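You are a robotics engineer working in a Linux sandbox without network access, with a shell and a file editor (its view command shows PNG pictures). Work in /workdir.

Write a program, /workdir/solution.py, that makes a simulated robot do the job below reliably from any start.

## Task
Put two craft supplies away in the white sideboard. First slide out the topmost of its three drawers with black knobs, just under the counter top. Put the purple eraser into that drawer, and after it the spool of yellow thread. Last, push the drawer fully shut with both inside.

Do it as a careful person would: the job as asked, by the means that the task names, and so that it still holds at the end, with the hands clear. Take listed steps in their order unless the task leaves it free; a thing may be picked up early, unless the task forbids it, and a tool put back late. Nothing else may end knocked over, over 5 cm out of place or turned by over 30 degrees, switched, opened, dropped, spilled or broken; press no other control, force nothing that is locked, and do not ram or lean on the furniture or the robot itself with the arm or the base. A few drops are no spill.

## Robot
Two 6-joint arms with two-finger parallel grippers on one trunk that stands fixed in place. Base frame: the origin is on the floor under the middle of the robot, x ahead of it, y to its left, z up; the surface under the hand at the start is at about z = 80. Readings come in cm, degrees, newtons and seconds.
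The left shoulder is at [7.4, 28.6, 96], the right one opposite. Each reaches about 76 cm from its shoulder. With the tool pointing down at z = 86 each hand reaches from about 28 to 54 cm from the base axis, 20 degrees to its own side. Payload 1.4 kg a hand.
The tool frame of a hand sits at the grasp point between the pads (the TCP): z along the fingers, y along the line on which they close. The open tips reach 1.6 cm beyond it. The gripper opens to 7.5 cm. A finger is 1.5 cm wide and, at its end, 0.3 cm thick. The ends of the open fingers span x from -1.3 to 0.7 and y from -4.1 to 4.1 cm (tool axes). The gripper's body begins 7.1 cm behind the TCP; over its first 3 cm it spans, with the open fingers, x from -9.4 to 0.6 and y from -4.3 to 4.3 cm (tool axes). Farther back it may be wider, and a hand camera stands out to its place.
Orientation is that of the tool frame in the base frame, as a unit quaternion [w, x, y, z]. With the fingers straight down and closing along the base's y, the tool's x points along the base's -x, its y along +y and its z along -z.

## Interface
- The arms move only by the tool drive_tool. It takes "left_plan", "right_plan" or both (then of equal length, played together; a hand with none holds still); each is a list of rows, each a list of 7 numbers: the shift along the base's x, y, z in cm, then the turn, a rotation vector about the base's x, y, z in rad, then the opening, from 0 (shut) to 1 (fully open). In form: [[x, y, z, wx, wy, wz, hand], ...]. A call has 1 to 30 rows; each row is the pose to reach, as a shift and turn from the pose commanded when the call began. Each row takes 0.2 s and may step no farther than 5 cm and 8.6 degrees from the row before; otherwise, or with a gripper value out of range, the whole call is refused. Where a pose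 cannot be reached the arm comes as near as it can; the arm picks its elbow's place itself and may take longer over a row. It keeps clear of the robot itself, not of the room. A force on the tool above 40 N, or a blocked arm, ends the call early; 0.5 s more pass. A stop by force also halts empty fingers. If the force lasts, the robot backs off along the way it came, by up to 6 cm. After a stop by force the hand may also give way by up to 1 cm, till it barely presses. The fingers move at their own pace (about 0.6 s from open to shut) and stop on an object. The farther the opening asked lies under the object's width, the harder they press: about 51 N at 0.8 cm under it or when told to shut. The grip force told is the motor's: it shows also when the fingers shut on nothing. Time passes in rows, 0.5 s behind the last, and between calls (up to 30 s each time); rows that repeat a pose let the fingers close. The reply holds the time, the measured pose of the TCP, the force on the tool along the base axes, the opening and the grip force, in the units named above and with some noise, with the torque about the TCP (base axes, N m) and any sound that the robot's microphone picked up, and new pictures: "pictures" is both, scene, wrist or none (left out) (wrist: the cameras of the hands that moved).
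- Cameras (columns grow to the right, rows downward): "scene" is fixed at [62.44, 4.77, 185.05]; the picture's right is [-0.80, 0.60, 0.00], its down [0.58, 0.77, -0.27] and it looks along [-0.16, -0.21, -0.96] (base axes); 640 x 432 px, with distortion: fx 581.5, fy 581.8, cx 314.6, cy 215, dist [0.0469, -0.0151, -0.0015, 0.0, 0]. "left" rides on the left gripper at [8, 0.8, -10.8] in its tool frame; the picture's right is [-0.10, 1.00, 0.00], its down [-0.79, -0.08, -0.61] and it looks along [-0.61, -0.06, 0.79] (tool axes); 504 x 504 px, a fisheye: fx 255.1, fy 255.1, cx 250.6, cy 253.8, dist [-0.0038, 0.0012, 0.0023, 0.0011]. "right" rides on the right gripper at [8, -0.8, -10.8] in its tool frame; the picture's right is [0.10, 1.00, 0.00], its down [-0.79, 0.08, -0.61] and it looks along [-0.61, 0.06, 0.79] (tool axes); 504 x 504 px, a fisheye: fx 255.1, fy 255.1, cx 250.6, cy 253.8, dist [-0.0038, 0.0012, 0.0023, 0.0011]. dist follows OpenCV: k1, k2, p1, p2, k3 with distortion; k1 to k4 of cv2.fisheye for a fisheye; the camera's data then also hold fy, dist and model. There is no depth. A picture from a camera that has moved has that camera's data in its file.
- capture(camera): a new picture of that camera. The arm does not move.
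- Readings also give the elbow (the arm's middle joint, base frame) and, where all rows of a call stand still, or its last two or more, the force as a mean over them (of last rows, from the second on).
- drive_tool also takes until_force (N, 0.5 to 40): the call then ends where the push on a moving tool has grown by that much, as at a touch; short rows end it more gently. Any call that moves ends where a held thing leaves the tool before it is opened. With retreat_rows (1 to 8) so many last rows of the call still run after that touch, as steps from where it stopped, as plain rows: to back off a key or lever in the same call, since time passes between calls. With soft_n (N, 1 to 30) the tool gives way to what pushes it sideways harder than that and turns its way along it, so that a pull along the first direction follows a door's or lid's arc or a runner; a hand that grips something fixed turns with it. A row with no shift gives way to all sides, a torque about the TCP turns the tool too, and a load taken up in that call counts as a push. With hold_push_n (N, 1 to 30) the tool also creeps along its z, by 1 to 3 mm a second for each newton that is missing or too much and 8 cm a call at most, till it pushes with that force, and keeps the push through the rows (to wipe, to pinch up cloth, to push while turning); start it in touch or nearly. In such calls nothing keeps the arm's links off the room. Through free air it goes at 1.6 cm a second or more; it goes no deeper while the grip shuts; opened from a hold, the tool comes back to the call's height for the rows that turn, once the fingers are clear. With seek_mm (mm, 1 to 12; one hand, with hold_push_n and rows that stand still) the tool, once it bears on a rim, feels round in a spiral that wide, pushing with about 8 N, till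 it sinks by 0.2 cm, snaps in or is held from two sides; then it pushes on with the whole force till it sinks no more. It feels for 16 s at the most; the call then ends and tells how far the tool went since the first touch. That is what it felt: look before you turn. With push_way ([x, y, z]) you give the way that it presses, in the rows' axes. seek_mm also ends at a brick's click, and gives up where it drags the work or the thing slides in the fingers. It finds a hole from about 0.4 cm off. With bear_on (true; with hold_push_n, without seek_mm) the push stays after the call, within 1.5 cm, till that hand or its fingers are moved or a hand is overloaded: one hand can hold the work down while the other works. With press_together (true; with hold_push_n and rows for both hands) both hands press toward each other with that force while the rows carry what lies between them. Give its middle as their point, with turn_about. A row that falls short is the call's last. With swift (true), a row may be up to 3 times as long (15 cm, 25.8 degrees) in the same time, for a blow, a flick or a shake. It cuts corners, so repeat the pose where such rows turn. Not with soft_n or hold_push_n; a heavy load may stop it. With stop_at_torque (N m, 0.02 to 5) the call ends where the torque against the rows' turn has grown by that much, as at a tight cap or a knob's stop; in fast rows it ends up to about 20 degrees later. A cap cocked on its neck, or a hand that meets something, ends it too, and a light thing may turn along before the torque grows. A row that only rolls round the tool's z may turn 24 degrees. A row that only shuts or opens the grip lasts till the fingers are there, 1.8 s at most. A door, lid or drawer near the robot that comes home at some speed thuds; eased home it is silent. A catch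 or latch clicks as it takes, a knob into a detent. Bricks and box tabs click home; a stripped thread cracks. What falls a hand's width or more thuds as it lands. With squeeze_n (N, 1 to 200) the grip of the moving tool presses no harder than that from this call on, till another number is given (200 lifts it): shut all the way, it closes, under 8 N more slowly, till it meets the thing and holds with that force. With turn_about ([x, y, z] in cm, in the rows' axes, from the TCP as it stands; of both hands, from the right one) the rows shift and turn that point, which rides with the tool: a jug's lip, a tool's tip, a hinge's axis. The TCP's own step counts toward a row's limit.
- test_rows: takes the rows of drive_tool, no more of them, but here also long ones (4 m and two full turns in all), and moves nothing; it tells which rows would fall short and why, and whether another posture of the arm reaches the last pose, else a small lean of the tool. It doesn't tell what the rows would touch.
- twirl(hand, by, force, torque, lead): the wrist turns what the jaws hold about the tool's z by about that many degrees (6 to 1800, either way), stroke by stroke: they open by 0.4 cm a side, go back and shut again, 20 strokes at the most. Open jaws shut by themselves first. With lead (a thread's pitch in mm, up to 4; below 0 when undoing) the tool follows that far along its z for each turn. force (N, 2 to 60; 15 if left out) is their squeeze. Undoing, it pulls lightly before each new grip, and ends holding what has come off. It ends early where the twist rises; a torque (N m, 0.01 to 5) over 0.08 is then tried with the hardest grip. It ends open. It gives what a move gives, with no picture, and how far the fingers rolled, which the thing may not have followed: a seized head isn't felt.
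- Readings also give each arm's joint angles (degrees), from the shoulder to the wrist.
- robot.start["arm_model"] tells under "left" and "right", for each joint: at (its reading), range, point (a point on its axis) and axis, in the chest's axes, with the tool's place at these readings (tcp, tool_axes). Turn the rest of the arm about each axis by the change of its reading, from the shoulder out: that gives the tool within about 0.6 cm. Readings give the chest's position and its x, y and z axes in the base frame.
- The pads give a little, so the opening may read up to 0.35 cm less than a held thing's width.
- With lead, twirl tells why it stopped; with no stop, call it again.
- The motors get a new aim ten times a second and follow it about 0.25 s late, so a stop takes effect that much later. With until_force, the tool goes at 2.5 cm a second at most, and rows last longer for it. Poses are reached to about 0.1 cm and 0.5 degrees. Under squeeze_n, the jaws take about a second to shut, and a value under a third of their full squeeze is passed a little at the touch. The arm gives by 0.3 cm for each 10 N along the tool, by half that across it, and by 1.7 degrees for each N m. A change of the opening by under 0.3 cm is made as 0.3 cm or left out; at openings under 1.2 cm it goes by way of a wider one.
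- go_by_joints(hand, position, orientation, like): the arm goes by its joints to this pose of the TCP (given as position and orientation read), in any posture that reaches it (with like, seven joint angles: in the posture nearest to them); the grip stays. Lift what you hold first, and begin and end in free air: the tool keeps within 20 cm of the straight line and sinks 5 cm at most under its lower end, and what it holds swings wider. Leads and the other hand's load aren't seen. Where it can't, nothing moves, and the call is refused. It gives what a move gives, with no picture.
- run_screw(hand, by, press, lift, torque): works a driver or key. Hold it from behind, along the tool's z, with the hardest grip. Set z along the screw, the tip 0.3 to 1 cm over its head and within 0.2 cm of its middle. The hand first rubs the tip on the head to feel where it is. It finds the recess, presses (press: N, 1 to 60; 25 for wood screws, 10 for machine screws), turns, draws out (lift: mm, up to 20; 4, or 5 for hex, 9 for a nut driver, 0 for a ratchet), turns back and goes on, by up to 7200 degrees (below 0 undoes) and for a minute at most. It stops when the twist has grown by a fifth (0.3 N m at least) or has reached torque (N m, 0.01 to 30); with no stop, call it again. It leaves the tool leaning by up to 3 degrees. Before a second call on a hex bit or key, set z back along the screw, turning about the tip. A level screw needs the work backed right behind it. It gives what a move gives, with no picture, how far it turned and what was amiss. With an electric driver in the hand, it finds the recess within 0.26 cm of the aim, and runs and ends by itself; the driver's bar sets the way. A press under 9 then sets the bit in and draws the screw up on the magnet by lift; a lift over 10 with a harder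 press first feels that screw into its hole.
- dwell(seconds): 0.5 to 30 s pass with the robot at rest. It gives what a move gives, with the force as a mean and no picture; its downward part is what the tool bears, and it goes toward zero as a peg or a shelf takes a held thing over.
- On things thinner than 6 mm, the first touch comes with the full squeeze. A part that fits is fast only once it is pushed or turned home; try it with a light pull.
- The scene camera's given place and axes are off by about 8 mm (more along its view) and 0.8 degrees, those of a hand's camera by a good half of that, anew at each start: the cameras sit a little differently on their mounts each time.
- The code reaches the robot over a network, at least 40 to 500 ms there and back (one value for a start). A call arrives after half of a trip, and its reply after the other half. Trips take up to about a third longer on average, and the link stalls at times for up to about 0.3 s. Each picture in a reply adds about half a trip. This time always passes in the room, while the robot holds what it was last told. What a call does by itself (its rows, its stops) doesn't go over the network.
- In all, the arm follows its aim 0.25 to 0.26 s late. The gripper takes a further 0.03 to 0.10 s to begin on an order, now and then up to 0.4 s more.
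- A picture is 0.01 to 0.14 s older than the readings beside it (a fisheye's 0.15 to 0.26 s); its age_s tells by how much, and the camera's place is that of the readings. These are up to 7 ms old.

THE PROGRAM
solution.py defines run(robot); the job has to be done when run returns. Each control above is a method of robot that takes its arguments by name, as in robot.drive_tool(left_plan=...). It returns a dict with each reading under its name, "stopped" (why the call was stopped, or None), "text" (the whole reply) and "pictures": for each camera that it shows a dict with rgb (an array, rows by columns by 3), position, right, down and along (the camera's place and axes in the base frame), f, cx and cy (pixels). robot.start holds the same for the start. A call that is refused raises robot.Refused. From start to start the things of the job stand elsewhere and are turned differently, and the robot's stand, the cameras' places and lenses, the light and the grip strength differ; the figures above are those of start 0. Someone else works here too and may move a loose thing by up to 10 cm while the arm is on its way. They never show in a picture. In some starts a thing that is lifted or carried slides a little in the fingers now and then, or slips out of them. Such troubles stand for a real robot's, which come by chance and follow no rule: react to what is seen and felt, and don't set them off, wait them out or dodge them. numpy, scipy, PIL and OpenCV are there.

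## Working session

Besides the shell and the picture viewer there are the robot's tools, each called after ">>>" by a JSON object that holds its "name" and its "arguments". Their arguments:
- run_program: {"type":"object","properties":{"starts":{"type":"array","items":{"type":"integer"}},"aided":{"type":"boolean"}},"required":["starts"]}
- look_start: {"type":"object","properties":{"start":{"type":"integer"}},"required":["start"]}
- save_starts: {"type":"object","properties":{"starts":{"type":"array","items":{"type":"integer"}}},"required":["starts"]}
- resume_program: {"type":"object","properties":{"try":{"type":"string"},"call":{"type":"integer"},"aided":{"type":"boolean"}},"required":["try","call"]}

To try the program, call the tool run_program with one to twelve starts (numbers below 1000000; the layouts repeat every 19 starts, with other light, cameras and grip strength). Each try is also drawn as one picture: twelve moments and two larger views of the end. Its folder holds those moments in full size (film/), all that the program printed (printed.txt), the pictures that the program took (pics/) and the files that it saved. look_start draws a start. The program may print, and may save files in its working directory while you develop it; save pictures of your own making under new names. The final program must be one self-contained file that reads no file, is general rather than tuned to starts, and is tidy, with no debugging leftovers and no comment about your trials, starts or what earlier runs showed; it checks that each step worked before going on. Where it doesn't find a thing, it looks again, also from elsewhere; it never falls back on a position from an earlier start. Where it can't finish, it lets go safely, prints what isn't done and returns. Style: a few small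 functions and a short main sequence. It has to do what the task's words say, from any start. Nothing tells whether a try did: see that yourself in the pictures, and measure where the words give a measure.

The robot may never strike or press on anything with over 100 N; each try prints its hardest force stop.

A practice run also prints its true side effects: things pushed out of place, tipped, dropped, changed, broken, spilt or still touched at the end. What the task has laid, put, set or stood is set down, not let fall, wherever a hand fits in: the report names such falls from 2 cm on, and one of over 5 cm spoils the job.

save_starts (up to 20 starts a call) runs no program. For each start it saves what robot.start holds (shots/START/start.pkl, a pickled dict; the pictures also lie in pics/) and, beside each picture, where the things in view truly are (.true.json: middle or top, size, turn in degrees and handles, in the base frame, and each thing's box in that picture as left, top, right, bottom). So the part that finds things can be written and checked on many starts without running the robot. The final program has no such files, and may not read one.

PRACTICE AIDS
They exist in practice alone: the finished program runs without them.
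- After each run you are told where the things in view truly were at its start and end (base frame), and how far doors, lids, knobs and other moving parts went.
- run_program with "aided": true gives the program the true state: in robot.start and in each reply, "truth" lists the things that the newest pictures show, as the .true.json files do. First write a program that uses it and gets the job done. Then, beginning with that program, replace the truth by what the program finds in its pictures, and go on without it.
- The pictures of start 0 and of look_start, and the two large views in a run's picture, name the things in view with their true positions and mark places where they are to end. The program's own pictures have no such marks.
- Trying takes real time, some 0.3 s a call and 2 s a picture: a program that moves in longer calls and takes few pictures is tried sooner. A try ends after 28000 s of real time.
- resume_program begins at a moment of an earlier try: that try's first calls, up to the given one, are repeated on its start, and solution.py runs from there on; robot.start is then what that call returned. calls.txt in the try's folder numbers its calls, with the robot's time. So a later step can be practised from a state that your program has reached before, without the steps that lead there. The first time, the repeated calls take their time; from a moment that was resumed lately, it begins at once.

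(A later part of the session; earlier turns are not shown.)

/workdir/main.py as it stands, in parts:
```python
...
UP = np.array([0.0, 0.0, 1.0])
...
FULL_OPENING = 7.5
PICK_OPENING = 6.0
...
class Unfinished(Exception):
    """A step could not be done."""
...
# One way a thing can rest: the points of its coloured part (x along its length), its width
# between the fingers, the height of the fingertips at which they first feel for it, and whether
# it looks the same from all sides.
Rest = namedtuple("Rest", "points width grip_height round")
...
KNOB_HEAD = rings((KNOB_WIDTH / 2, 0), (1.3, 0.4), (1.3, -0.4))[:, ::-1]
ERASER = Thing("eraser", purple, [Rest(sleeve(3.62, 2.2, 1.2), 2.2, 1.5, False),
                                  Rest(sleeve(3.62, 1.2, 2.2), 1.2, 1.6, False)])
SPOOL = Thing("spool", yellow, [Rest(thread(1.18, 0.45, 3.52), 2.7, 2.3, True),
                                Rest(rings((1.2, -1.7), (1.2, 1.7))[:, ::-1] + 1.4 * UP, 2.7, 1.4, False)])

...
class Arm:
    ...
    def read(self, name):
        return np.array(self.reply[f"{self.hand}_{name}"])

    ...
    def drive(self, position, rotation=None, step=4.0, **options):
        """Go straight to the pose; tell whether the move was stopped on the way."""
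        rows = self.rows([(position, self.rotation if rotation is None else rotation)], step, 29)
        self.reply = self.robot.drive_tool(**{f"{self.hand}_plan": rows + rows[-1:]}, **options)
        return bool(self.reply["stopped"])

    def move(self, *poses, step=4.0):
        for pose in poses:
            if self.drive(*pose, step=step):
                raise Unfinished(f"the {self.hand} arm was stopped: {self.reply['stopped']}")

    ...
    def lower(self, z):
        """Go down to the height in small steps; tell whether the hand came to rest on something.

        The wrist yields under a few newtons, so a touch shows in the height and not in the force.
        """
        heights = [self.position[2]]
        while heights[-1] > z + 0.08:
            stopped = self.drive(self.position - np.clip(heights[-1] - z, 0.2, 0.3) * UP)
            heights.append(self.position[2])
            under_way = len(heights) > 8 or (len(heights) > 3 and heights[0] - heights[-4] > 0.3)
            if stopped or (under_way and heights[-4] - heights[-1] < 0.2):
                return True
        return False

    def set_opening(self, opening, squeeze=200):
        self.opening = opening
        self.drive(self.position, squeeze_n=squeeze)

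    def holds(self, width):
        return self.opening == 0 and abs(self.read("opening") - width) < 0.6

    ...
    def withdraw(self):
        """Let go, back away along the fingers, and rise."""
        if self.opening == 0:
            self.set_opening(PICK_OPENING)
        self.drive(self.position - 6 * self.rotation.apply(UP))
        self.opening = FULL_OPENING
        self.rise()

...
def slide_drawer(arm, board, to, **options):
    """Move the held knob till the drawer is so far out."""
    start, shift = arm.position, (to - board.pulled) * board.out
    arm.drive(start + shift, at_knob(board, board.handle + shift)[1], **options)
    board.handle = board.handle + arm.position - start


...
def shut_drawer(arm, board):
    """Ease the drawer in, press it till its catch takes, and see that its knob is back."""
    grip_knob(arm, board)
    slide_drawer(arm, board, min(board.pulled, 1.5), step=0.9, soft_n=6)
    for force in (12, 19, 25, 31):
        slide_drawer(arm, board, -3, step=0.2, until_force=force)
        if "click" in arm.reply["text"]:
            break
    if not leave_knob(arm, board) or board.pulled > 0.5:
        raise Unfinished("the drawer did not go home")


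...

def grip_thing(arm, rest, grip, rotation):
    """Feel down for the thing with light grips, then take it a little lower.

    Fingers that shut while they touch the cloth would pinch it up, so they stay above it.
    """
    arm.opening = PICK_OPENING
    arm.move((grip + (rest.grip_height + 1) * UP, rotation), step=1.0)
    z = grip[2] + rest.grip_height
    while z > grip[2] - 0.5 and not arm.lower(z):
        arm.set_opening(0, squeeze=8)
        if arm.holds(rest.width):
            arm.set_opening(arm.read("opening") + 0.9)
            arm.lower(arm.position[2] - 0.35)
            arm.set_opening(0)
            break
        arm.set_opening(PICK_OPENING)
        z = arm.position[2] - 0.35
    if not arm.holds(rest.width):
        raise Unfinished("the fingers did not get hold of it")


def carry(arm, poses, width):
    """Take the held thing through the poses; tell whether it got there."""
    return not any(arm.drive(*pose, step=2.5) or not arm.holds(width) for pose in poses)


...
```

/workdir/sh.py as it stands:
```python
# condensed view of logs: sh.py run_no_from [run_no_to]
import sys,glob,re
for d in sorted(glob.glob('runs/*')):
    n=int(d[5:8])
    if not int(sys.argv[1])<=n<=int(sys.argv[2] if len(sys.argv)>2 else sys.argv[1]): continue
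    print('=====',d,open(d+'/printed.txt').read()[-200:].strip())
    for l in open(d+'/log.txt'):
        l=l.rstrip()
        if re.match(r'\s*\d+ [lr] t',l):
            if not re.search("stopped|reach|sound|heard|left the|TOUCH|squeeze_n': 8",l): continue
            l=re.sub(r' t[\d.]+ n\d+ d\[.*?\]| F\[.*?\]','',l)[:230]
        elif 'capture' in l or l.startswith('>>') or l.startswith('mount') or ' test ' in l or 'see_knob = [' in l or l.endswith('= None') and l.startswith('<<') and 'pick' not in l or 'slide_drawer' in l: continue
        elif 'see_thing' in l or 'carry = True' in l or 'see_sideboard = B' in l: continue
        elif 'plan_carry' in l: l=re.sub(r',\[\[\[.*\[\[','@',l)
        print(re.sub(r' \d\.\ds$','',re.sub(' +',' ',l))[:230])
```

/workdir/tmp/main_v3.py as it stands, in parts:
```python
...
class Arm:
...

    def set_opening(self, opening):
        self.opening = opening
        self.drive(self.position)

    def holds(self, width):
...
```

```bash
cd /workdir && python sh.py 15 | cut -c1-190
```

```text
===== runs/015_start1 stow: the fingers did not get hold of it
 plan_pull = [left,27]
 plan_carry = [R(h91 t20 l0)@41.65 -9.04 59.34],R(h44 t20 l0)]]]
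<< close_in = [[ 47.74 -25.83 81.53],R(h90 t20 l0)]
 lower 83.02657554766579 from [ 47.47 -25.78 83.78] z: 83.58 83.39 83.13 82.95 to [ 47.8 -25.79 82.95] = False op 5.98
 39 r -> [47.76, -25.76, 82.67] op0.0/0 {'squeeze_n': 8}
 lower 82.51 from [ 48.85 -25.73 82.86] z: 82.85 82.82 82.80 82.79 82.77 82.77 82.75 82.74 to [ 48.88 -25.7 82.74] = True op 5.95
 plan_carry = [R(h93 t20 l0)@41.65 -9.04 59.34],R(h44 t20 l0)]]]
<< close_in = [[ 45.27 -26.35 81.52],R(h92 t20 l0)]
 lower 83.01773262242332 from [ 45.19 -26.32 84.02] z: 83.72 83.43 83.10 82.89 to [ 45.18 -26.31 82.89] = False op 5.95
 67 r -> [45.11, -26.27, 82.8] op0.0/18 {'squeeze_n': 8}
 lower 82.45 from [ 45.11 -26.27 82.8 ] z: 82.50 to [ 45.18 -26.28 82.5 ] = False op 5.98
 70 r -> [45.04, -26.26, 82.17] op2.13/10 {'squeeze_n': 8}
 lower 81.81 from [ 44.95 -26.32 82.16] z: 82.15 82.00 81.78 to [ 45.18 -26.26 81.78] = False op 3.04
 lower 54.16 from [41.5 -9.09 63.16] z: 62.78 62.54 62.14 61.87 61.52 61.16 60.90 60.66 60.28 60.07 59.75 59.50 59.25 59.29 59.28 59.25 to [42.79 -8.28 59.25] = True op 2.13
 plan_carry = [R(h-1 t27 l0)@47.39 -3.53 59.34],R(h44 t27 l0)]]]
<< close_in = [[ 58.21 -30.02 81.27],R(h-1 t27 l0)]
 lower 83.57417517139635 from [ 58.22 -30.18 84.56] z: 84.52 84.50 84.20 83.89 83.64 to [ 58.54 -30.18 83.64] = False op 5.98
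118 r -> [58.49, -30.16, 83.35] op2.66/11 {'squeeze_n': 8}
 lower 82.94000000000001 from [ 58.51 -30.08 83.29] z: 83.07 83.00 to [ 58.56 -30.09 83. ] = False op 3.53
 lower 54.17 from [47.1 -3.4 63.17] z: 62.77 62.51 62.14 61.89 61.59 61.24 61.01 60.77 60.34 60.25 60.24 60.23 to [47.85 -2.98 60.23] = True op 2.55
154 l -> [47.23, -14.67, 67.51] op3.43/51 {'soft_n': 6} heard: click
155 l -> [47.31, -14.74, 67.56] op3.43/51 {'until_force': 12} TOUCH
156 l -> [47.29, -14.77, 67.53] op3.43/51 {'until_force': 19} TOUCH
157 l -> [47.32, -14.74, 67.54] op3.43/51 {'until_force': 25} TOUCH
158 l -> [47.36, -14.79, 67.52] op3.43/51 {'until_force': 31} TOUCH
===== runs/015_start2 stow: the fingers did not get hold of it
 plan_pull = [left,27]
 plan_carry = [R(h16 t27 l0)@50.37 -0.77 59.34],R(h46 t27 l0)]]]
<< close_in = [[ 51.72 -22.63 81.41],R(h14 t27 l0)]
 lower 82.9078238171466 from [ 52.14 -22.55 84.31] z: 83.98 83.57 83.41 83.00 82.85 to [ 52.15 -22.58 82.85] = False op 6.0
 39 r -> [52.43, -22.52, 82.62] op0.0/4 {'squeeze_n': 8}
 lower 82.24000000000001 from [ 52.46 -22.49 82.59] z: 82.51 82.52 82.48 82.48 82.45 82.43 82.37 82.35 to [ 53.4 -22.67 82.35] = True op 5.97
 plan_carry = [R(h6 t27 l0)@50.37 -0.77 59.34],R(h46 t27 l0)]]]
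<< close_in = [[ 51.02 -26.04 81.4 ],R(h5 t27 l0)]
 lower 82.9008333522486 from [ 51.34 -26. 84.2 ] z: 84.17 84.00 83.57 83.32 83.03 82.86 to [ 51.6 -25.98 82.86] = False op 5.97
 69 r -> [51.6, -26.0, 82.86] op0.0/17 {'squeeze_n': 8}
 lower 82.46000000000001 from [ 51.58 -26. 82.81] z: 82.63 82.35 to [ 51.54 -26.02 82.35] = False op 5.94
 73 r -> [51.38, -26.05, 81.98] op2.12/10 {'squeeze_n': 8}
 lower 81.69000000000001 from [ 51.45 -26.05 82.04] z: 82.01 81.84 81.72 to [ 51.66 -25.99 81.72] = False op 3.02
 lower 53.78 from [50.37 -0.61 62.78] z: 62.55 62.15 61.87 61.60 61.27 60.99 60.73 60.41 60.14 59.75 59.46 59.42 59.40 59.37 to [51.04 -0.39 59.37] = True op 2.06
 plan_carry = [R(h12 t45 l0)@55.83 4.93 59.23],R(h46 t45 l0)]]]
<< close_in = [[ 61.04 -18.23 81.16],R(h12 t45 l0)]
 lower 83.46389183861051 from [ 61.3 -17.95 84.71] z: 84.31 84.11 83.98 83.84 83.52 to [ 61.47 -18.01 83.52] = False op 5.97
119 r -> [61.5, -17.97, 83.37] op2.67/6 {'squeeze_n': 8}
 lower 83.02000000000001 from [ 61.5 -17.97 83.37] z: 83.23 82.77 to [ 61.38 -18.04 82.77] = False op 3.57
 lower 53.96 from [55.67 4.98 62.96] z: 62.70 62.30 62.13 61.80 61.51 61.27 60.85 60.63 60.52 60.51 60.50 to [56.28 5.39 60.5 ] = True op 2.55
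154 l -> [55.74, -5.45, 64.5] op3.42/58 {'until_force': 12} TOUCH
155 l -> [56.02, -5.76, 64.49] op3.42/57 {'until_force': 19} TOUCH
156 l -> [57.06, -6.82, 64.49] op3.42/58 {'until_force': 25} TOUCH heard: click
===== runs/015_start3 
 plan_pull = [left,27]
 plan_carry = [R(h-35 t27 l0)@50.07 -0.81 59.34],R(h44 t27 l0)]]]
<< close_in = [[ 61.4 -29.43 81.64],R(h-35 t27 l-0)]
 lower 83.14030800363592 from [ 61.68 -29.45 84.43] z: 84.17 83.95 83.60 83.34 83.23 82.91 to [ 61.69 -29.47 82.91] = False op 6.0
 40 r -> [61.61, -29.46, 82.41] op2.15/7 {'squeeze_n': 8}
 lower 82.06 from [ 61.61 -29.47 82.41] z: 82.41 82.23 82.17 81.88 to [ 61.79 -29.42 81.88] = False op 3.05
 lower 53.97 from [50.06 -0.73 62.97] z: 62.61 62.33 62.01 61.73 61.38 61.10 60.89 60.48 60.24 59.92 59.70 59.51 59.44 59.40 59.39 to [50.82 -0.25 59.39] = True op 2.1
 plan_carry = [R(h11 t45 l0)@55.72 4.7 59.23],R(h44 t45 l0)]]]
<< close_in = [[ 59.58 -18.66 80.97],R(h11 t45 l0)]
 lower 83.26814927586315 from [ 59.61 -18.64 84.19] z: 83.99 83.82 83.72 83.65 83.29 to [ 60.11 -18.58 83.29] = False op 6.0
 88 r -> [60.41, -18.62, 83.16] op2.65/7 {'squeeze_n': 8}
 lower 82.68 from [ 60.25 -18.64 83.03] z: 82.44 to [ 60.11 -18.64 82.44] = False op 3.55
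 lower 53.62 from [55.61 4.68 62.62] z: 62.45 62.09 61.81 61.46 61.18 60.92 60.64 60.31 60.22 60.15 60.13 to [56.11 5.08 60.13] = True op 2.58
123 l -> [56.52, -6.82, 64.64] op3.42/60 {'until_force': 12} TOUCH heard: click
===== runs/015_start5 
 plan_pull = [left,27]
 plan_carry = [R(h39 t39 l0)@54.93 3.58 59.28],R(h44 t39 l0)]]]
<< close_in = [[ 63.33 -17.88 81.9 ],R(h36 t39 l-0)]
 lower 83.3984555559002 from [ 63.66 -17.91 84.72] z: 84.39 84.09 83.56 83.50 83.43 to [ 63.78 -17.89 83.43] = False op 6.0
 39 r -> [63.82, -17.89, 82.93] op2.15/7 {'squeeze_n': 8}
 lower 82.57000000000001 from [ 63.82 -17.87 82.92] z: 82.75 82.42 to [ 63.58 -17.89 82.42] = False op 3.05
 lower 53.53 from [54.79 3.69 62.53] z: 62.44 62.05 61.76 61.50 61.23 60.83 60.54 60.37 60.35 60.30 60.26 to [55.56 4.06 60.26] = True op 2.12
 plan_carry = [R(h16 t27 l0)@52.1 0.86 59.34],R(h44 t27 l0)]]]
<< close_in = [[ 56.93 -15.4 81.75],R(h16 t27 l0)]
 lower 84.04867750110677 from [ 57.15 -15.34 84.66] z: 84.63 84.42 84.19 84.05 to [ 57.27 -15.36 84.05] = False op 6.0
 80 r -> [57.27, -15.4, 83.97] op2.6/6 {'squeeze_n': 8}
 lower 83.60000000000001 from [ 57.37 -15.28 83.95] z: 83.52 to [ 57.32 -15.28 83.52] = False op 3.5
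 lower 54.07 from [51.89 0.89 63.07] z: 62.86 62.63 62.28 62.00 61.63 61.38 61.21 61.19 61.14 61.18 to [52.76 1.51 61.18] = True op 2.55
113 l -> [59.97, -4.13, 65.38] op3.42/59 {'until_force': 12} TOUCH heard: click
```

```bash
cd /workdir && for s in 1 2 3 5; do grep -E -B1 "^>> (carry|grip_thing)|^<< close_in" runs/015_start$s/log.txt | grep capture | cut -c1-110; grep -A1 "^>> carry" runs/015_start$s/log.txt | grep capture | cut -c1-110; grep -B3 "^<< close_in" runs/015_start$s/log.txt | grep capture| cut -c1-110; echo; done
python - <<'E'
s=open('main.py').read()
a=s.index('def grip_thing(')
b=s.index('def carry(')
s=s[:a]+'''def grip_thing(arm, rest, grip, rotation):
    """Lower the fingers around the thing, narrowing them as they go, and shut them.

    Fingers that travel far while they touch the cloth would pinch it up with the thing.
    """
    arm.opening = PICK_OPENING
    arm.move((grip + (rest.grip_height + 1.8) * UP, rotation), step=1.0)
    for play, above in ((1.9, 0.6), (0.9, 0.0)):
        arm.set_opening(rest.width + play)
        arm.lower(grip[2] + rest.grip_height + above)
    arm.set_opening(0)
    if not arm.holds(rest.width):
        raise Unfinished("the fingers did not get hold of it")


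'''+s[b:]
s=s.replace('2.2, 1.5, False','2.2, 0.55, False').replace('1.2, 1.6, False','1.2, 1.0, False').replace('2.7, 2.3, True','2.7, 1.6, True').replace('2.7, 1.4, False','2.7, 0.8, False')
s=s.replace('''# between the fingers, the height of the fingertips at which they first feel for it, and whether
# it looks the same from all sides.''','''# between the fingers, the height of the fingertips in the grip, and whether it looks the same
# from all sides.''')
s=s.replace('''    def set_opening(self, opening, squeeze=200):
        self.opening = opening
        self.drive(self.position, squeeze_n=squeeze)
''','''    def set_opening(self, opening):
        self.opening = opening
        self.drive(self.position)
''')
s=s.replace('len(heights) > 8 or','len(heights) > 5 or')
s=s.replace('''        if self.opening == 0:
            self.set_opening(PICK_OPENING)
''','''        if self.opening == 0 and self.read("opening") > 0.8:
            self.set_opening(min(FULL_OPENING, self.read("opening") + 1.5))
''')
s=s.replace('''    slide_drawer(arm, board, min(board.pulled, 1.5), step=0.9, soft_n=6)
    for force in (12, 19, 25, 31):
        slide_drawer(arm, board, -3, step=0.2, until_force=force)
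        if "click" in arm.reply["text"]:
            break
''','''    slide_drawer(arm, board, min(board.pulled, 3.5), step=0.9, soft_n=6)
    for force in (13, 20, 26, 32):
        if "click" not in arm.reply["text"]:
            slide_drawer(arm, board, -2.5, step=0.25, until_force=force)
''')
open('main.py','w').write(s)
h=open('sh.py').read()
h=h.replace("|squeeze_n': 8","|d.0. 0. 0.. .*op(2.[0-8]|0.|1.)")
h=h.replace("        print(re.sub","        l=re.sub(r'(\\.\\d\\d)\\d+',r'\\1',l)\n        print(re.sub")
open('sh.py','w').write(h)
E
cat main.py dbg.py > solution.py
```

```text
 76 capture right er[45.2, -24.7, 80.6]y94.0 th[58.9, -30.3, 82.2]y179.0
123 capture right er[44.0, -7.3, 58.1]y45.0 th[58.4, -30.3, 82.3]y-179.0
 33 capture right er[48.0, -24.3, 80.6]y91.0 th[61.4, -30.6, 82.2]y176.0
 61 capture right er[45.4, -24.8, 80.6]y93.0 th[59.1, -30.3, 82.2]y179.0
111 capture right er[44.0, -7.3, 58.1]y45.0 th[58.4, -30.2, 82.2]y180.0

 79 capture right er[50.5, -26.0, 80.6]y-176.0 th[61.0, -18.1, 82.2]y149.0
124 capture right er[50.3, -1.0, 58.1]y-135.0 th[61.0, -17.9, 82.2]y152.0
 32 capture right er[51.1, -22.7, 80.6]y-166.0 th[61.4, -17.5, 82.2]y144.0
 61 capture right er[50.5, -26.0, 80.6]y-176.0 th[61.0, -18.1, 82.2]y149.0
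112 capture right er[50.3, -1.0, 58.1]y-135.0 th[61.0, -18.1, 82.2]y149.0

 47 capture right er[62.6, -30.0, 80.6]y-31.0 th[59.7, -18.8, 82.2]y-151.0
 92 capture right er[51.8, 0.9, 58.1]y48.0 th[59.8, -18.5, 82.2]y-142.0
 32 capture right er[62.4, -30.3, 80.6]y-32.0 th[59.7, -18.8, 82.2]y-151.0
 81 capture right er[51.8, 0.9, 58.1]y48.0 th[59.7, -18.8, 82.2]y-151.0

 44 capture right er[64.2, -17.7, 80.6]y32.0 th[56.5, -15.7, 82.2]y121.0
 84 capture right er[56.0, 3.9, 58.1]y41.0 th[56.5, -16.0, 82.2]y121.0
 32 capture right er[63.6, -17.5, 80.6]y35.0 th[56.4, -15.7, 82.2]y121.0
 74 capture right er[56.0, 3.9, 58.1]y41.0 th[56.5, -15.7, 82.2]y121.0
```

>>> {"name": "run_program", "arguments": {"starts": [2,7,8,9], "aided": true}}

```text
start 2: the program ran to its end; ended at 161 s after 128 calls; force stops 0; side effects: none; picture: runs/016_start2/film.png
truly, at the start (base frame, cm): top sideboard drawer middle [70.4, -20.9, 62.7], slid to 0.0 (shut 0.0, open 40.8); eraser middle [51.1, -22.7, 80.6], turned -166.0 degrees; thread spool middle [61.4, -17.5, 82.2], turned 144.0 degrees; heart pattern middle [28.6, -54.1, 80.0], its own corners [[31.1, -36.1, 80.0], [10.8, -57.8, 80.0], [26.2, -72.1, 80.0], [46.5, -50.4, 80.0]], 100% lying open; teaspoon middle [46.7, -35.3, 80.7], turned -45.0 degrees; thread spool middle [44.5, -78.6, 89.2], turned -135.0 degrees; lint roller middle [53.4, -51.3, 82.6], turned -45.0 degrees; pot lid middle [51.4, -72.2, 83.0], turned -135.0 degrees; small buttons drawer middle [52.5, -75.0, 88.5], slid to 0.0 (shut 0.0, open 9.0); small thread drawer middle [45.3, -82.2, 88.5], slid to 0.0 (shut 0.0, open 9.0); thread spool middle [43.9, -83.6, 89.2], turned -85.0 degrees; trimmings box middle [49.2, -78.8, 86.4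], turned -135.0 degrees; small stones drawer middle [52.5, -75.0, 82.2], slid to 0.0 (shut 0.0, open 9.0); small spares drawer middle [45.3, -82.2, 82.2], slid to 0.0 (shut 0.0, open 9.0); pot lid middle [53.5, -77.7, 83.0], turned -135.0 degrees; bead bowl middle [63.6, -45.2, 82.6], turned -135.0 degrees
truly, at the end (base frame, cm): top sideboard drawer middle [70.4, -20.9, 62.7], slid to -0.0 (shut 0.0, open 40.8); press dial middle [70.8, -1.5, 85.0], turned to 0.0 degrees (shut 0.0, open 270.0); heart pattern middle [28.6, -54.1, 80.0], its own corners [[31.1, -36.1, 80.0], [10.8, -57.8, 80.0], [26.2, -72.1, 80.0], [46.5, -50.4, 80.0]], 100% lying open; press power key middle [75.9, 2.6, 83.2], slid to -0.0 (shut 0.0, open 0.2); red patch middle [58.5, -23.8, 80.1], its own corners [[60.6, -9.0, 80.0], [43.8, -26.9, 80.0], [56.1, -38.7, 80.0], [73.2, -20.4, 80.0]], 100% lying open; teaspoon middle [46.7, -35.3, 80.7], turned -45.0 degrees; lint roller middle [53.4, -51.3, 82.6], turned -45.0 degrees; button middle [49.0, -74.3, 87.2], turned -95.0 degrees; bead bowl middle [63.6, -45.2, 82.6], turned -135.0 degrees; thread spool middle [44.5, -78.6, 89.2], turned -135.0 degrees; pot lid middle [51.4, -72.2, 83.0], turned -135.0 degrees; heat press middle [96.0, 0.9, 86.7], turned -135.0 degrees
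truly, parts that move: top sideboard drawer slides from 0 (shut) to 408 (open) mm: 0 at the start, 0 to 246.8 on the way, -0 at the end; small buttons drawer slides from 0 (shut) to 90 (open) mm: 0 at the start, 0 to 0 on the way, 0 at the end; small thread drawer slides from 0 (shut) to 90 (open) mm: 0 at the start, 0 to 0 on the way, 0 at the end; small stones drawer slides from 0 (shut) to 90 (open) mm: 0 at the start, 0 to 0 on the way, 0 at the end; small spares drawer slides from 0 (shut) to 90 (open) mm: 0 at the start, 0 to 0 on the way, 0 at the end; press dial turns from 0 (shut) to 270 (open) degrees: 0 at the start, 0 to 0 on the way, 0 at the end; press power key slides from 0 (shut) to 2 (open) mm: -0 at the start, -0 to -0 on the way, -0 at the end; middle sideboard drawer slides from 0 (shut) to 408 (open) mm: 0 at the start, 0 to 0 on the way, 0 at the end

start 7: the program ran to its end; ended at 154 s after 119 calls; force stops 0; side effects: none; picture: runs/016_start7/film.png
truly, at the start (base frame, cm): top sideboard drawer middle [70.4, -20.9, 62.7], slid to 0.0 (shut 0.0, open 40.8); eraser middle [57.6, -30.5, 80.6], turned -51.0 degrees; thread spool middle [62.5, -8.7, 82.2], turned -9.0 degrees; heart pattern middle [28.6, -54.1, 80.0], its own corners [[31.1, -36.1, 80.0], [10.8, -57.8, 80.0], [26.2, -72.1, 80.0], [46.5, -50.4, 80.0]], 100% lying open; teaspoon middle [46.7, -35.3, 80.7], turned -45.0 degrees; lint roller middle [53.4, -51.3, 82.6], turned -45.0 degrees; thread spool middle [44.5, -78.6, 89.2], turned -135.0 degrees; pot lid middle [51.4, -72.2, 83.0], turned -135.0 degrees; small buttons drawer middle [52.5, -75.0, 88.5], slid to 0.0 (shut 0.0, open 9.0); small thread drawer middle [45.3, -82.2, 88.5],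 slid to 0.0 (shut 0.0, open 9.0); thread spool middle [43.9, -83.6, 89.2], turned -85.0 degrees; button middle [52.2, -77.5, 87.2], turned -15.0 degrees; small stones drawer middle [52.5, -75.0, 82.2], slid to 0.0 (shut 0.0, open 9.0); trimmings box middle [49.2, -78.8, 86.4], turned -135.0 degrees; bead bowl middle [63.6, -45.2, 82.6], turned -135.0 degrees; small spares drawer middle [45.3, -82.2, 82.2], slid to 0.0 (shut 0.0, open 9.0)
truly, at the end (base frame, cm): top sideboard drawer middle [70.4, -20.9, 62.7], slid to -0.0 (shut 0.0, open 40.8); press dial middle [70.8, -1.5, 85.0], turned to 0.0 degrees (shut 0.0, open 270.0); heart pattern middle [28.6, -54.1, 80.0], its own corners [[31.1, -36.1, 80.0], [10.8, -57.8, 80.0], [26.2, -72.1, 80.0], [46.5, -50.4, 80.0]], 100% lying open; red patch middle [58.3, -23.0, 80.0], its own corners [[62.2, -8.4, 80.0], [43.3, -24.8, 80.0], [54.5, -37.6, 80.0], [73.4, -21.2, 80.0]], 100% lying open; press power key middle [75.9, 2.6, 83.2], slid to -0.0 (shut 0.0, open 0.2); teaspoon middle [46.7, -35.3, 80.7], turned -45.0 degrees; lint roller middle [53.4, -51.3, 82.6], turned -45.0 degrees; bead bowl middle [63.6, -45.2, 82.6], turned -135.0 degrees; button middle [51.8, -71.5, 87.2], turned -135.0 degrees; button middle [49.0, -74.3, 87.2], turned -95.0 degrees; thread spool middle [44.5, -78.6, 89.2], turned -135.0 degrees; heat press middle [96.0, 0.9, 86.7], turned -135.0 degrees; pot lid middle [51.4, -72.2, 83.0], turned -135.0 degrees
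truly, parts that move: top sideboard drawer slides from 0 (shut) to 408 (open) mm: 0 at the start, 0 to 245.2 on the way, -0 at the end; small buttons drawer slides from 0 (shut) to 90 (open) mm: 0 at the start, 0 to 0 on the way, 0 at the end; small thread drawer slides from 0 (shut) to 90 (open) mm: 0 at the start, 0 to 0 on the way, 0 at the end; small stones drawer slides from 0 (shut) to 90 (open) mm: 0 at the start, 0 to 0 on the way, 0 at the end; small spares drawer slides from 0 (shut) to 90 (open) mm: 0 at the start, 0 to 0 on the way, 0 at the end; press dial turns from 0 (shut) to 270 (open) degrees: 0 at the start, 0 to 0 on the way, 0 at the end; press power key slides from 0 (shut) to 2 (open) mm: -0 at the start, -0 to -0 on the way, -0 at the end; middle sideboard drawer slides from 0 (shut) to 408 (open) mm: 0 at the start, 0 to 0 on the way, 0 at the end

start 8: the program ran to its end; ended at 175 s after 118 calls; force stops 0; side effects: none; picture: runs/016_start8/film.png
truly, at the start (base frame, cm): top sideboard drawer middle [70.4, -20.9, 62.7], slid to 0.0 (shut 0.0, open 40.8); eraser middle [48.9, -27.3, 80.6], turned 96.0 degrees; thread spool middle [57.6, -25.9, 82.2], turned -62.0 degrees; teaspoon middle [46.7, -35.3, 80.7], turned -45.0 degrees; heart pattern middle [28.6, -54.1, 80.0], its own corners [[31.1, -36.1, 80.0], [10.8, -57.8, 80.0], [26.2, -72.1, 80.0], [46.5, -50.4, 80.0]], 100% lying open; red patch middle [58.3, -23.0, 80.0], its own corners [[62.2, -8.4, 80.0], [43.3, -24.8, 80.0], [54.5, -37.6, 80.0], [73.4, -21.2, 80.0]], 100% lying open; lint roller middle [53.4, -51.3, 82.6], turned -45.0 degrees; bead bowl middle [63.6, -45.2, 82.6], turned -135.0 degrees
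truly, at the end (base frame, cm): top sideboard drawer middle [70.4, -20.9, 62.7], slid to -0.0 (shut 0.0, open 40.8); press dial middle [70.8, -1.5, 85.0], turned to 0.0 degrees (shut 0.0, open 270.0); heart pattern middle [28.6, -54.1, 80.0], its own corners [[31.1, -36.1, 80.0], [10.8, -57.8, 80.0], [26.2, -72.1, 80.0], [46.5, -50.4, 80.0]], 100% lying open; red patch middle [58.3, -23.0, 80.0], its own corners [[62.2, -8.4, 80.0], [43.3, -24.8, 80.0], [54.4, -37.6, 80.0], [73.3, -21.2, 80.0]], 100% lying open; press power key middle [75.9, 2.6, 83.2], slid to -0.0 (shut 0.0, open 0.2); teaspoon middle [46.7, -35.3, 80.7], turned -45.0 degrees; lint roller middle [53.4, -51.3, 82.6], turned -45.0 degrees; button middle [49.0, -74.3, 87.2], turned -95.0 degrees; bead bowl middle [63.6, -45.2, 82.6], turned -135.0 degrees; thread spool middle [44.5, -78.6, 89.2], turned -135.0 degrees; pot lid middle [51.4, -72.2, 83.0], turned -135.0 degrees; heat press middle [96.0, 0.9, 86.7], turned -135.0 degrees; small buttons drawer middle [52.5, -75.0, 88.5], slid to 0.0 (shut 0.0, open 9.0)
truly, parts that move: top sideboard drawer slides from 0 (shut) to 408 (open) mm: 0 at the start, 0 to 247.2 on the way, -0 at the end; small buttons drawer slides from 0 (shut) to 90 (open) mm: 0 at the start, 0 to 0 on the way, 0 at the end; press dial turns from 0 (shut) to 270 (open) degrees: 0 at the start, 0 to 0 on the way, 0 at the end; press power key slides from 0 (shut) to 2 (open) mm: -0 at the start, -0 to -0 on the way, -0 at the end; middle sideboard drawer slides from 0 (shut) to 408 (open) mm: 0 at the start, 0 to 0 on the way, 0 at the end; left sideboard door turns from 0 (shut) to 108 (open) degrees: 0 at the start, 0 to 0 on the way, 0 at the end

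start 9: the program ran to its end; ended at 207 s after 126 calls; force stops 0; side effects: none; picture: runs/016_start9/film.png
truly, at the start (base frame, cm): top sideboard drawer middle [70.4, -20.9, 62.7], slid to 0.0 (shut 0.0, open 40.8); eraser middle [62.7, -30.1, 80.6], turned -177.0 degrees; thread spool middle [58.6, -15.5, 82.2], turned -91.0 degrees; teaspoon middle [46.7, -35.4, 80.7], turned -45.0 degrees; red patch middle [58.3, -23.0, 80.0], its own corners [[62.2, -8.4, 80.0], [43.3, -24.8, 80.0], [54.5, -37.6, 80.0], [73.3, -21.2, 80.0]], 100% lying open; heart pattern middle [28.6, -54.1, 80.0], its own corners [[31.1, -36.1, 80.0], [10.8, -57.8, 80.0], [26.2, -72.1, 80.0], [46.4, -50.4, 80.0]], 100% lying open; lint roller middle [53.4, -51.3, 82.6], turned -45.0 degrees; bead bowl middle [63.6, -45.3, 82.6], turned -135.0 degrees
truly, at the end (base frame, cm): top sideboard drawer middle [70.4, -20.9, 62.7], slid to -0.0 (shut 0.0, open 40.8); press dial middle [70.8, -1.5, 85.0], turned to 0.0 degrees (shut 0.0, open 270.0); heart pattern middle [28.6, -54.1, 80.0], its own corners [[31.1, -36.1, 80.0], [10.8, -57.8, 80.0], [26.2, -72.1, 80.0], [46.4, -50.4, 80.0]], 100% lying open; red patch middle [58.3, -23.0, 80.0], its own corners [[62.2, -8.4, 80.0], [43.3, -24.7, 80.0], [54.4, -37.6, 80.0], [73.3, -21.3, 80.0]], 100% lying open; press power key middle [75.9, 2.6, 83.2], slid to -0.0 (shut 0.0, open 0.2); teaspoon middle [46.7, -35.4, 80.7], turned -45.0 degrees; lint roller middle [53.4, -51.3, 82.6], turned -45.0 degrees; button middle [51.8, -71.5, 87.2], turned -135.0 degrees; button middle [49.0, -74.3, 87.2], turned -95.0 degrees; bead bowl middle [63.6, -45.3, 82.6], turned -135.0 degrees; thread spool middle [44.5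, -78.6, 89.2], turned -135.0 degrees; pot lid middle [51.4, -72.2, 83.0], turned -135.0 degrees; heat press middle [96.0, 0.9, 86.7], turned -135.0 degrees
truly, parts that move: top sideboard drawer slides from 0 (shut) to 408 (open) mm: 0 at the start, 0 to 251.3 on the way, -0 at the end; small buttons drawer slides from 0 (shut) to 90 (open) mm: 0 at the start, 0 to 0 on the way, 0 at the end; press dial turns from 0 (shut) to 270 (open) degrees: 0 at the start, 0 to 0 on the way, 0 at the end; press power key slides from 0 (shut) to 2 (open) mm: -0 at the start, -0 to -0 on the way, -0 at the end; middle sideboard drawer slides from 0 (shut) to 408 (open) mm: 0 at the start, 0 to 0 on the way, 0 at the end; left sideboard door turns from 0 (shut) to 108 (open) degrees: 0 at the start, 0 to 0 on the way, 0 at the end
```

```bash
cd /workdir && ls runs | tail -5 && python sh.py 16 | grep -v "lower 5[0-9]" | cut -c1-170
```

```text
015_start5
016_start2
016_start7
016_start8
016_start9
===== runs/016_start2 
 plan_pull = [left,27]
 plan_carry = [R(h15 t27 l0)@50.35 -0.8 59.34],R(h46 t27 l0)]]]
<< close_in = [[ 51.81 -22.59 81.36],R(h15 t27 l0)]
 lower 82.50 from [ 52.22 -22.49 84.06] z: 83.88 83.63 83.26 82.96 82.59 82.44 to [ 52.16 -22.57 82.44] = False op 4.09
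 lower 81.90 from [ 52.17 -22.54 82.34] z: 82.18 81.86 to [ 52.18 -22.55 81.86] = False op 3.1
 44 r -> [52.18, -22.57, 81.84] op2.09/58
 plan_carry = [R(h12 t45 l0)@55.81 4.9 59.23],R(h46 t45 l0)]]]
<< close_in = [[ 60.91 -18.19 81.19],R(h12 t45 l0)]
 lower 83.38 from [ 61.12 -17.91 84.73] z: 84.49 84.27 84.15 84.04 83.80 83.49 83.24 to [ 61.52 -18.11 83.24] = False op 4.58
 lower 82.78 from [ 61.53 -18.12 83.24] z: 82.96 82.89 82.66 to [ 61.59 -18.13 82.66] = False op 3.57
 92 r -> [61.58, -18.15, 82.6] op2.55/58
123 l -> [56.92, -6.63, 64.15] op3.42/58 {'until_force': 13} TOUCH heard: click
===== runs/016_start7 
 plan_pull = [left,27]
 plan_carry = [R(h-55 t39 l0)@51.38 0.49 59.28],R(h46 t39 l0)]]]
<< close_in = [[ 56.92 -29.23 82.72],R(h-50 t39 l0)]
 lower 83.87 from [ 56.94 -29.06 84.69] z: 84.49 84.23 84.02 83.80 to [ 56.99 -29.16 83.8 ] = False op 4.1
 lower 83.27 from [ 57. -29.17 83.76] z: 83.61 83.33 to [ 57.03 -29.25 83.33] = False op 3.1
 42 r -> [57.02, -29.28, 83.25] op2.06/54
 plan_carry = [R(h22 t45 l0)@56.95 6.18 59.23],R(h46 t45 l0)]]]
<< close_in = [[63.27 -8.12 82.99],R(h22 t45 l0)]
 lower 85.18 from [63.7 -7.89 86.58] z: 86.61 86.20 86.03 85.68 85.42 85.09 to [63.74 -7.73 85.09] = False op 4.56
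 lower 84.58 from [63.7 -7.76 84.91] z: 84.83 84.60 to [63.84 -7.66 84.6 ] = False op 3.56
 86 r -> [63.82, -7.72, 84.52] op2.46/54
114 l -> [56.61, -6.93, 65.76] op3.42/53 {'until_force': 13} TOUCH heard: click
===== runs/016_start8 
 plan_pull = [left,27]
 plan_carry = [R(h-82 t27 l0)@50.44 -0.99 59.34],R(h46 t27 l0)]]]
<< close_in = [[ 48.67 -27.7 81.73],R(h-81 t27 l0)]
 lower 82.87 from [ 48.75 -27.81 84. ] z: 83.66 83.37 83.13 82.93 to [ 48.81 -27.78 82.93] = False op 4.1
 lower 82.27 from [ 48.45 -27.88 82.23] z: to [ 48.45 -27.88 82.23] = False op 3.1
 40 r -> [48.56, -27.85, 82.22] op2.06/58
 plan_carry = [R(h5 t45 l0)@55.93 4.69 59.23],R(h46 t45 l0)]]]
<< close_in = [[ 57.56 -26.15 81.69],R(h5 t45 l0)]
 lower 83.89 from [ 57.7 -26.09 85.1 ] z: 84.88 84.77 84.55 84.43 84.09 83.93 to [ 58.12 -26.03 83.93] = False op 4.56
 lower 83.29 from [ 58.07 -26.13 83.84] z: 83.56 83.31 to [ 58.15 -26.1 83.31] = False op 3.56
 84 r -> [58.18, -26.02, 83.35] op2.56/59
113 l -> [57.38, -7.41, 65.11] op3.36/59 {'until_force': 13} TOUCH heard: click
===== runs/016_start9 
 plan_pull = [left,27]
 plan_carry = [R(h-0 t33 l0)@51.47 0.39 59.32],R(h44 t33 l0)]]]
<< close_in = [[ 63.93 -29.71 81.31],R(h-1 t33 l0)]
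 lower 82.46 from [ 63.85 -29.77 82.73] z: 82.74 82.85 82.79 82.57 82.53 to [ 64.32 -29.73 82.53] = False op 4.1
 lower 81.86 from [ 64.3 -29.73 82.5 ] z: 82.39 82.16 81.89 to [ 64.37 -29.76 81.89] = False op 3.09
 44 r -> [64.45, -29.73, 81.88] op2.13/58
 plan_carry = [R(h15 t45 l0)@55.73 4.52 59.23],R(h44 t45 l0)]]]
<< close_in = [[ 58.65 -15.25 81.49],R(h15 t45 l0)]
 lower 83.69 from [ 58.75 -15.27 84.87] z: 84.96 84.84 84.57 84.27 83.92 83.69 to [ 58.87 -15.18 83.69] = False op 4.61
 lower 83.09 from [ 58.85 -15.18 83.64] z: 83.40 83.16 to [ 58.88 -15.16 83.16] = False op 3.6
 90 r -> [58.89, -15.2, 83.14] op2.58/58
121 l -> [56.52, -7.18, 64.88] op3.42/58 {'until_force': 13} TOUCH heard: click
```

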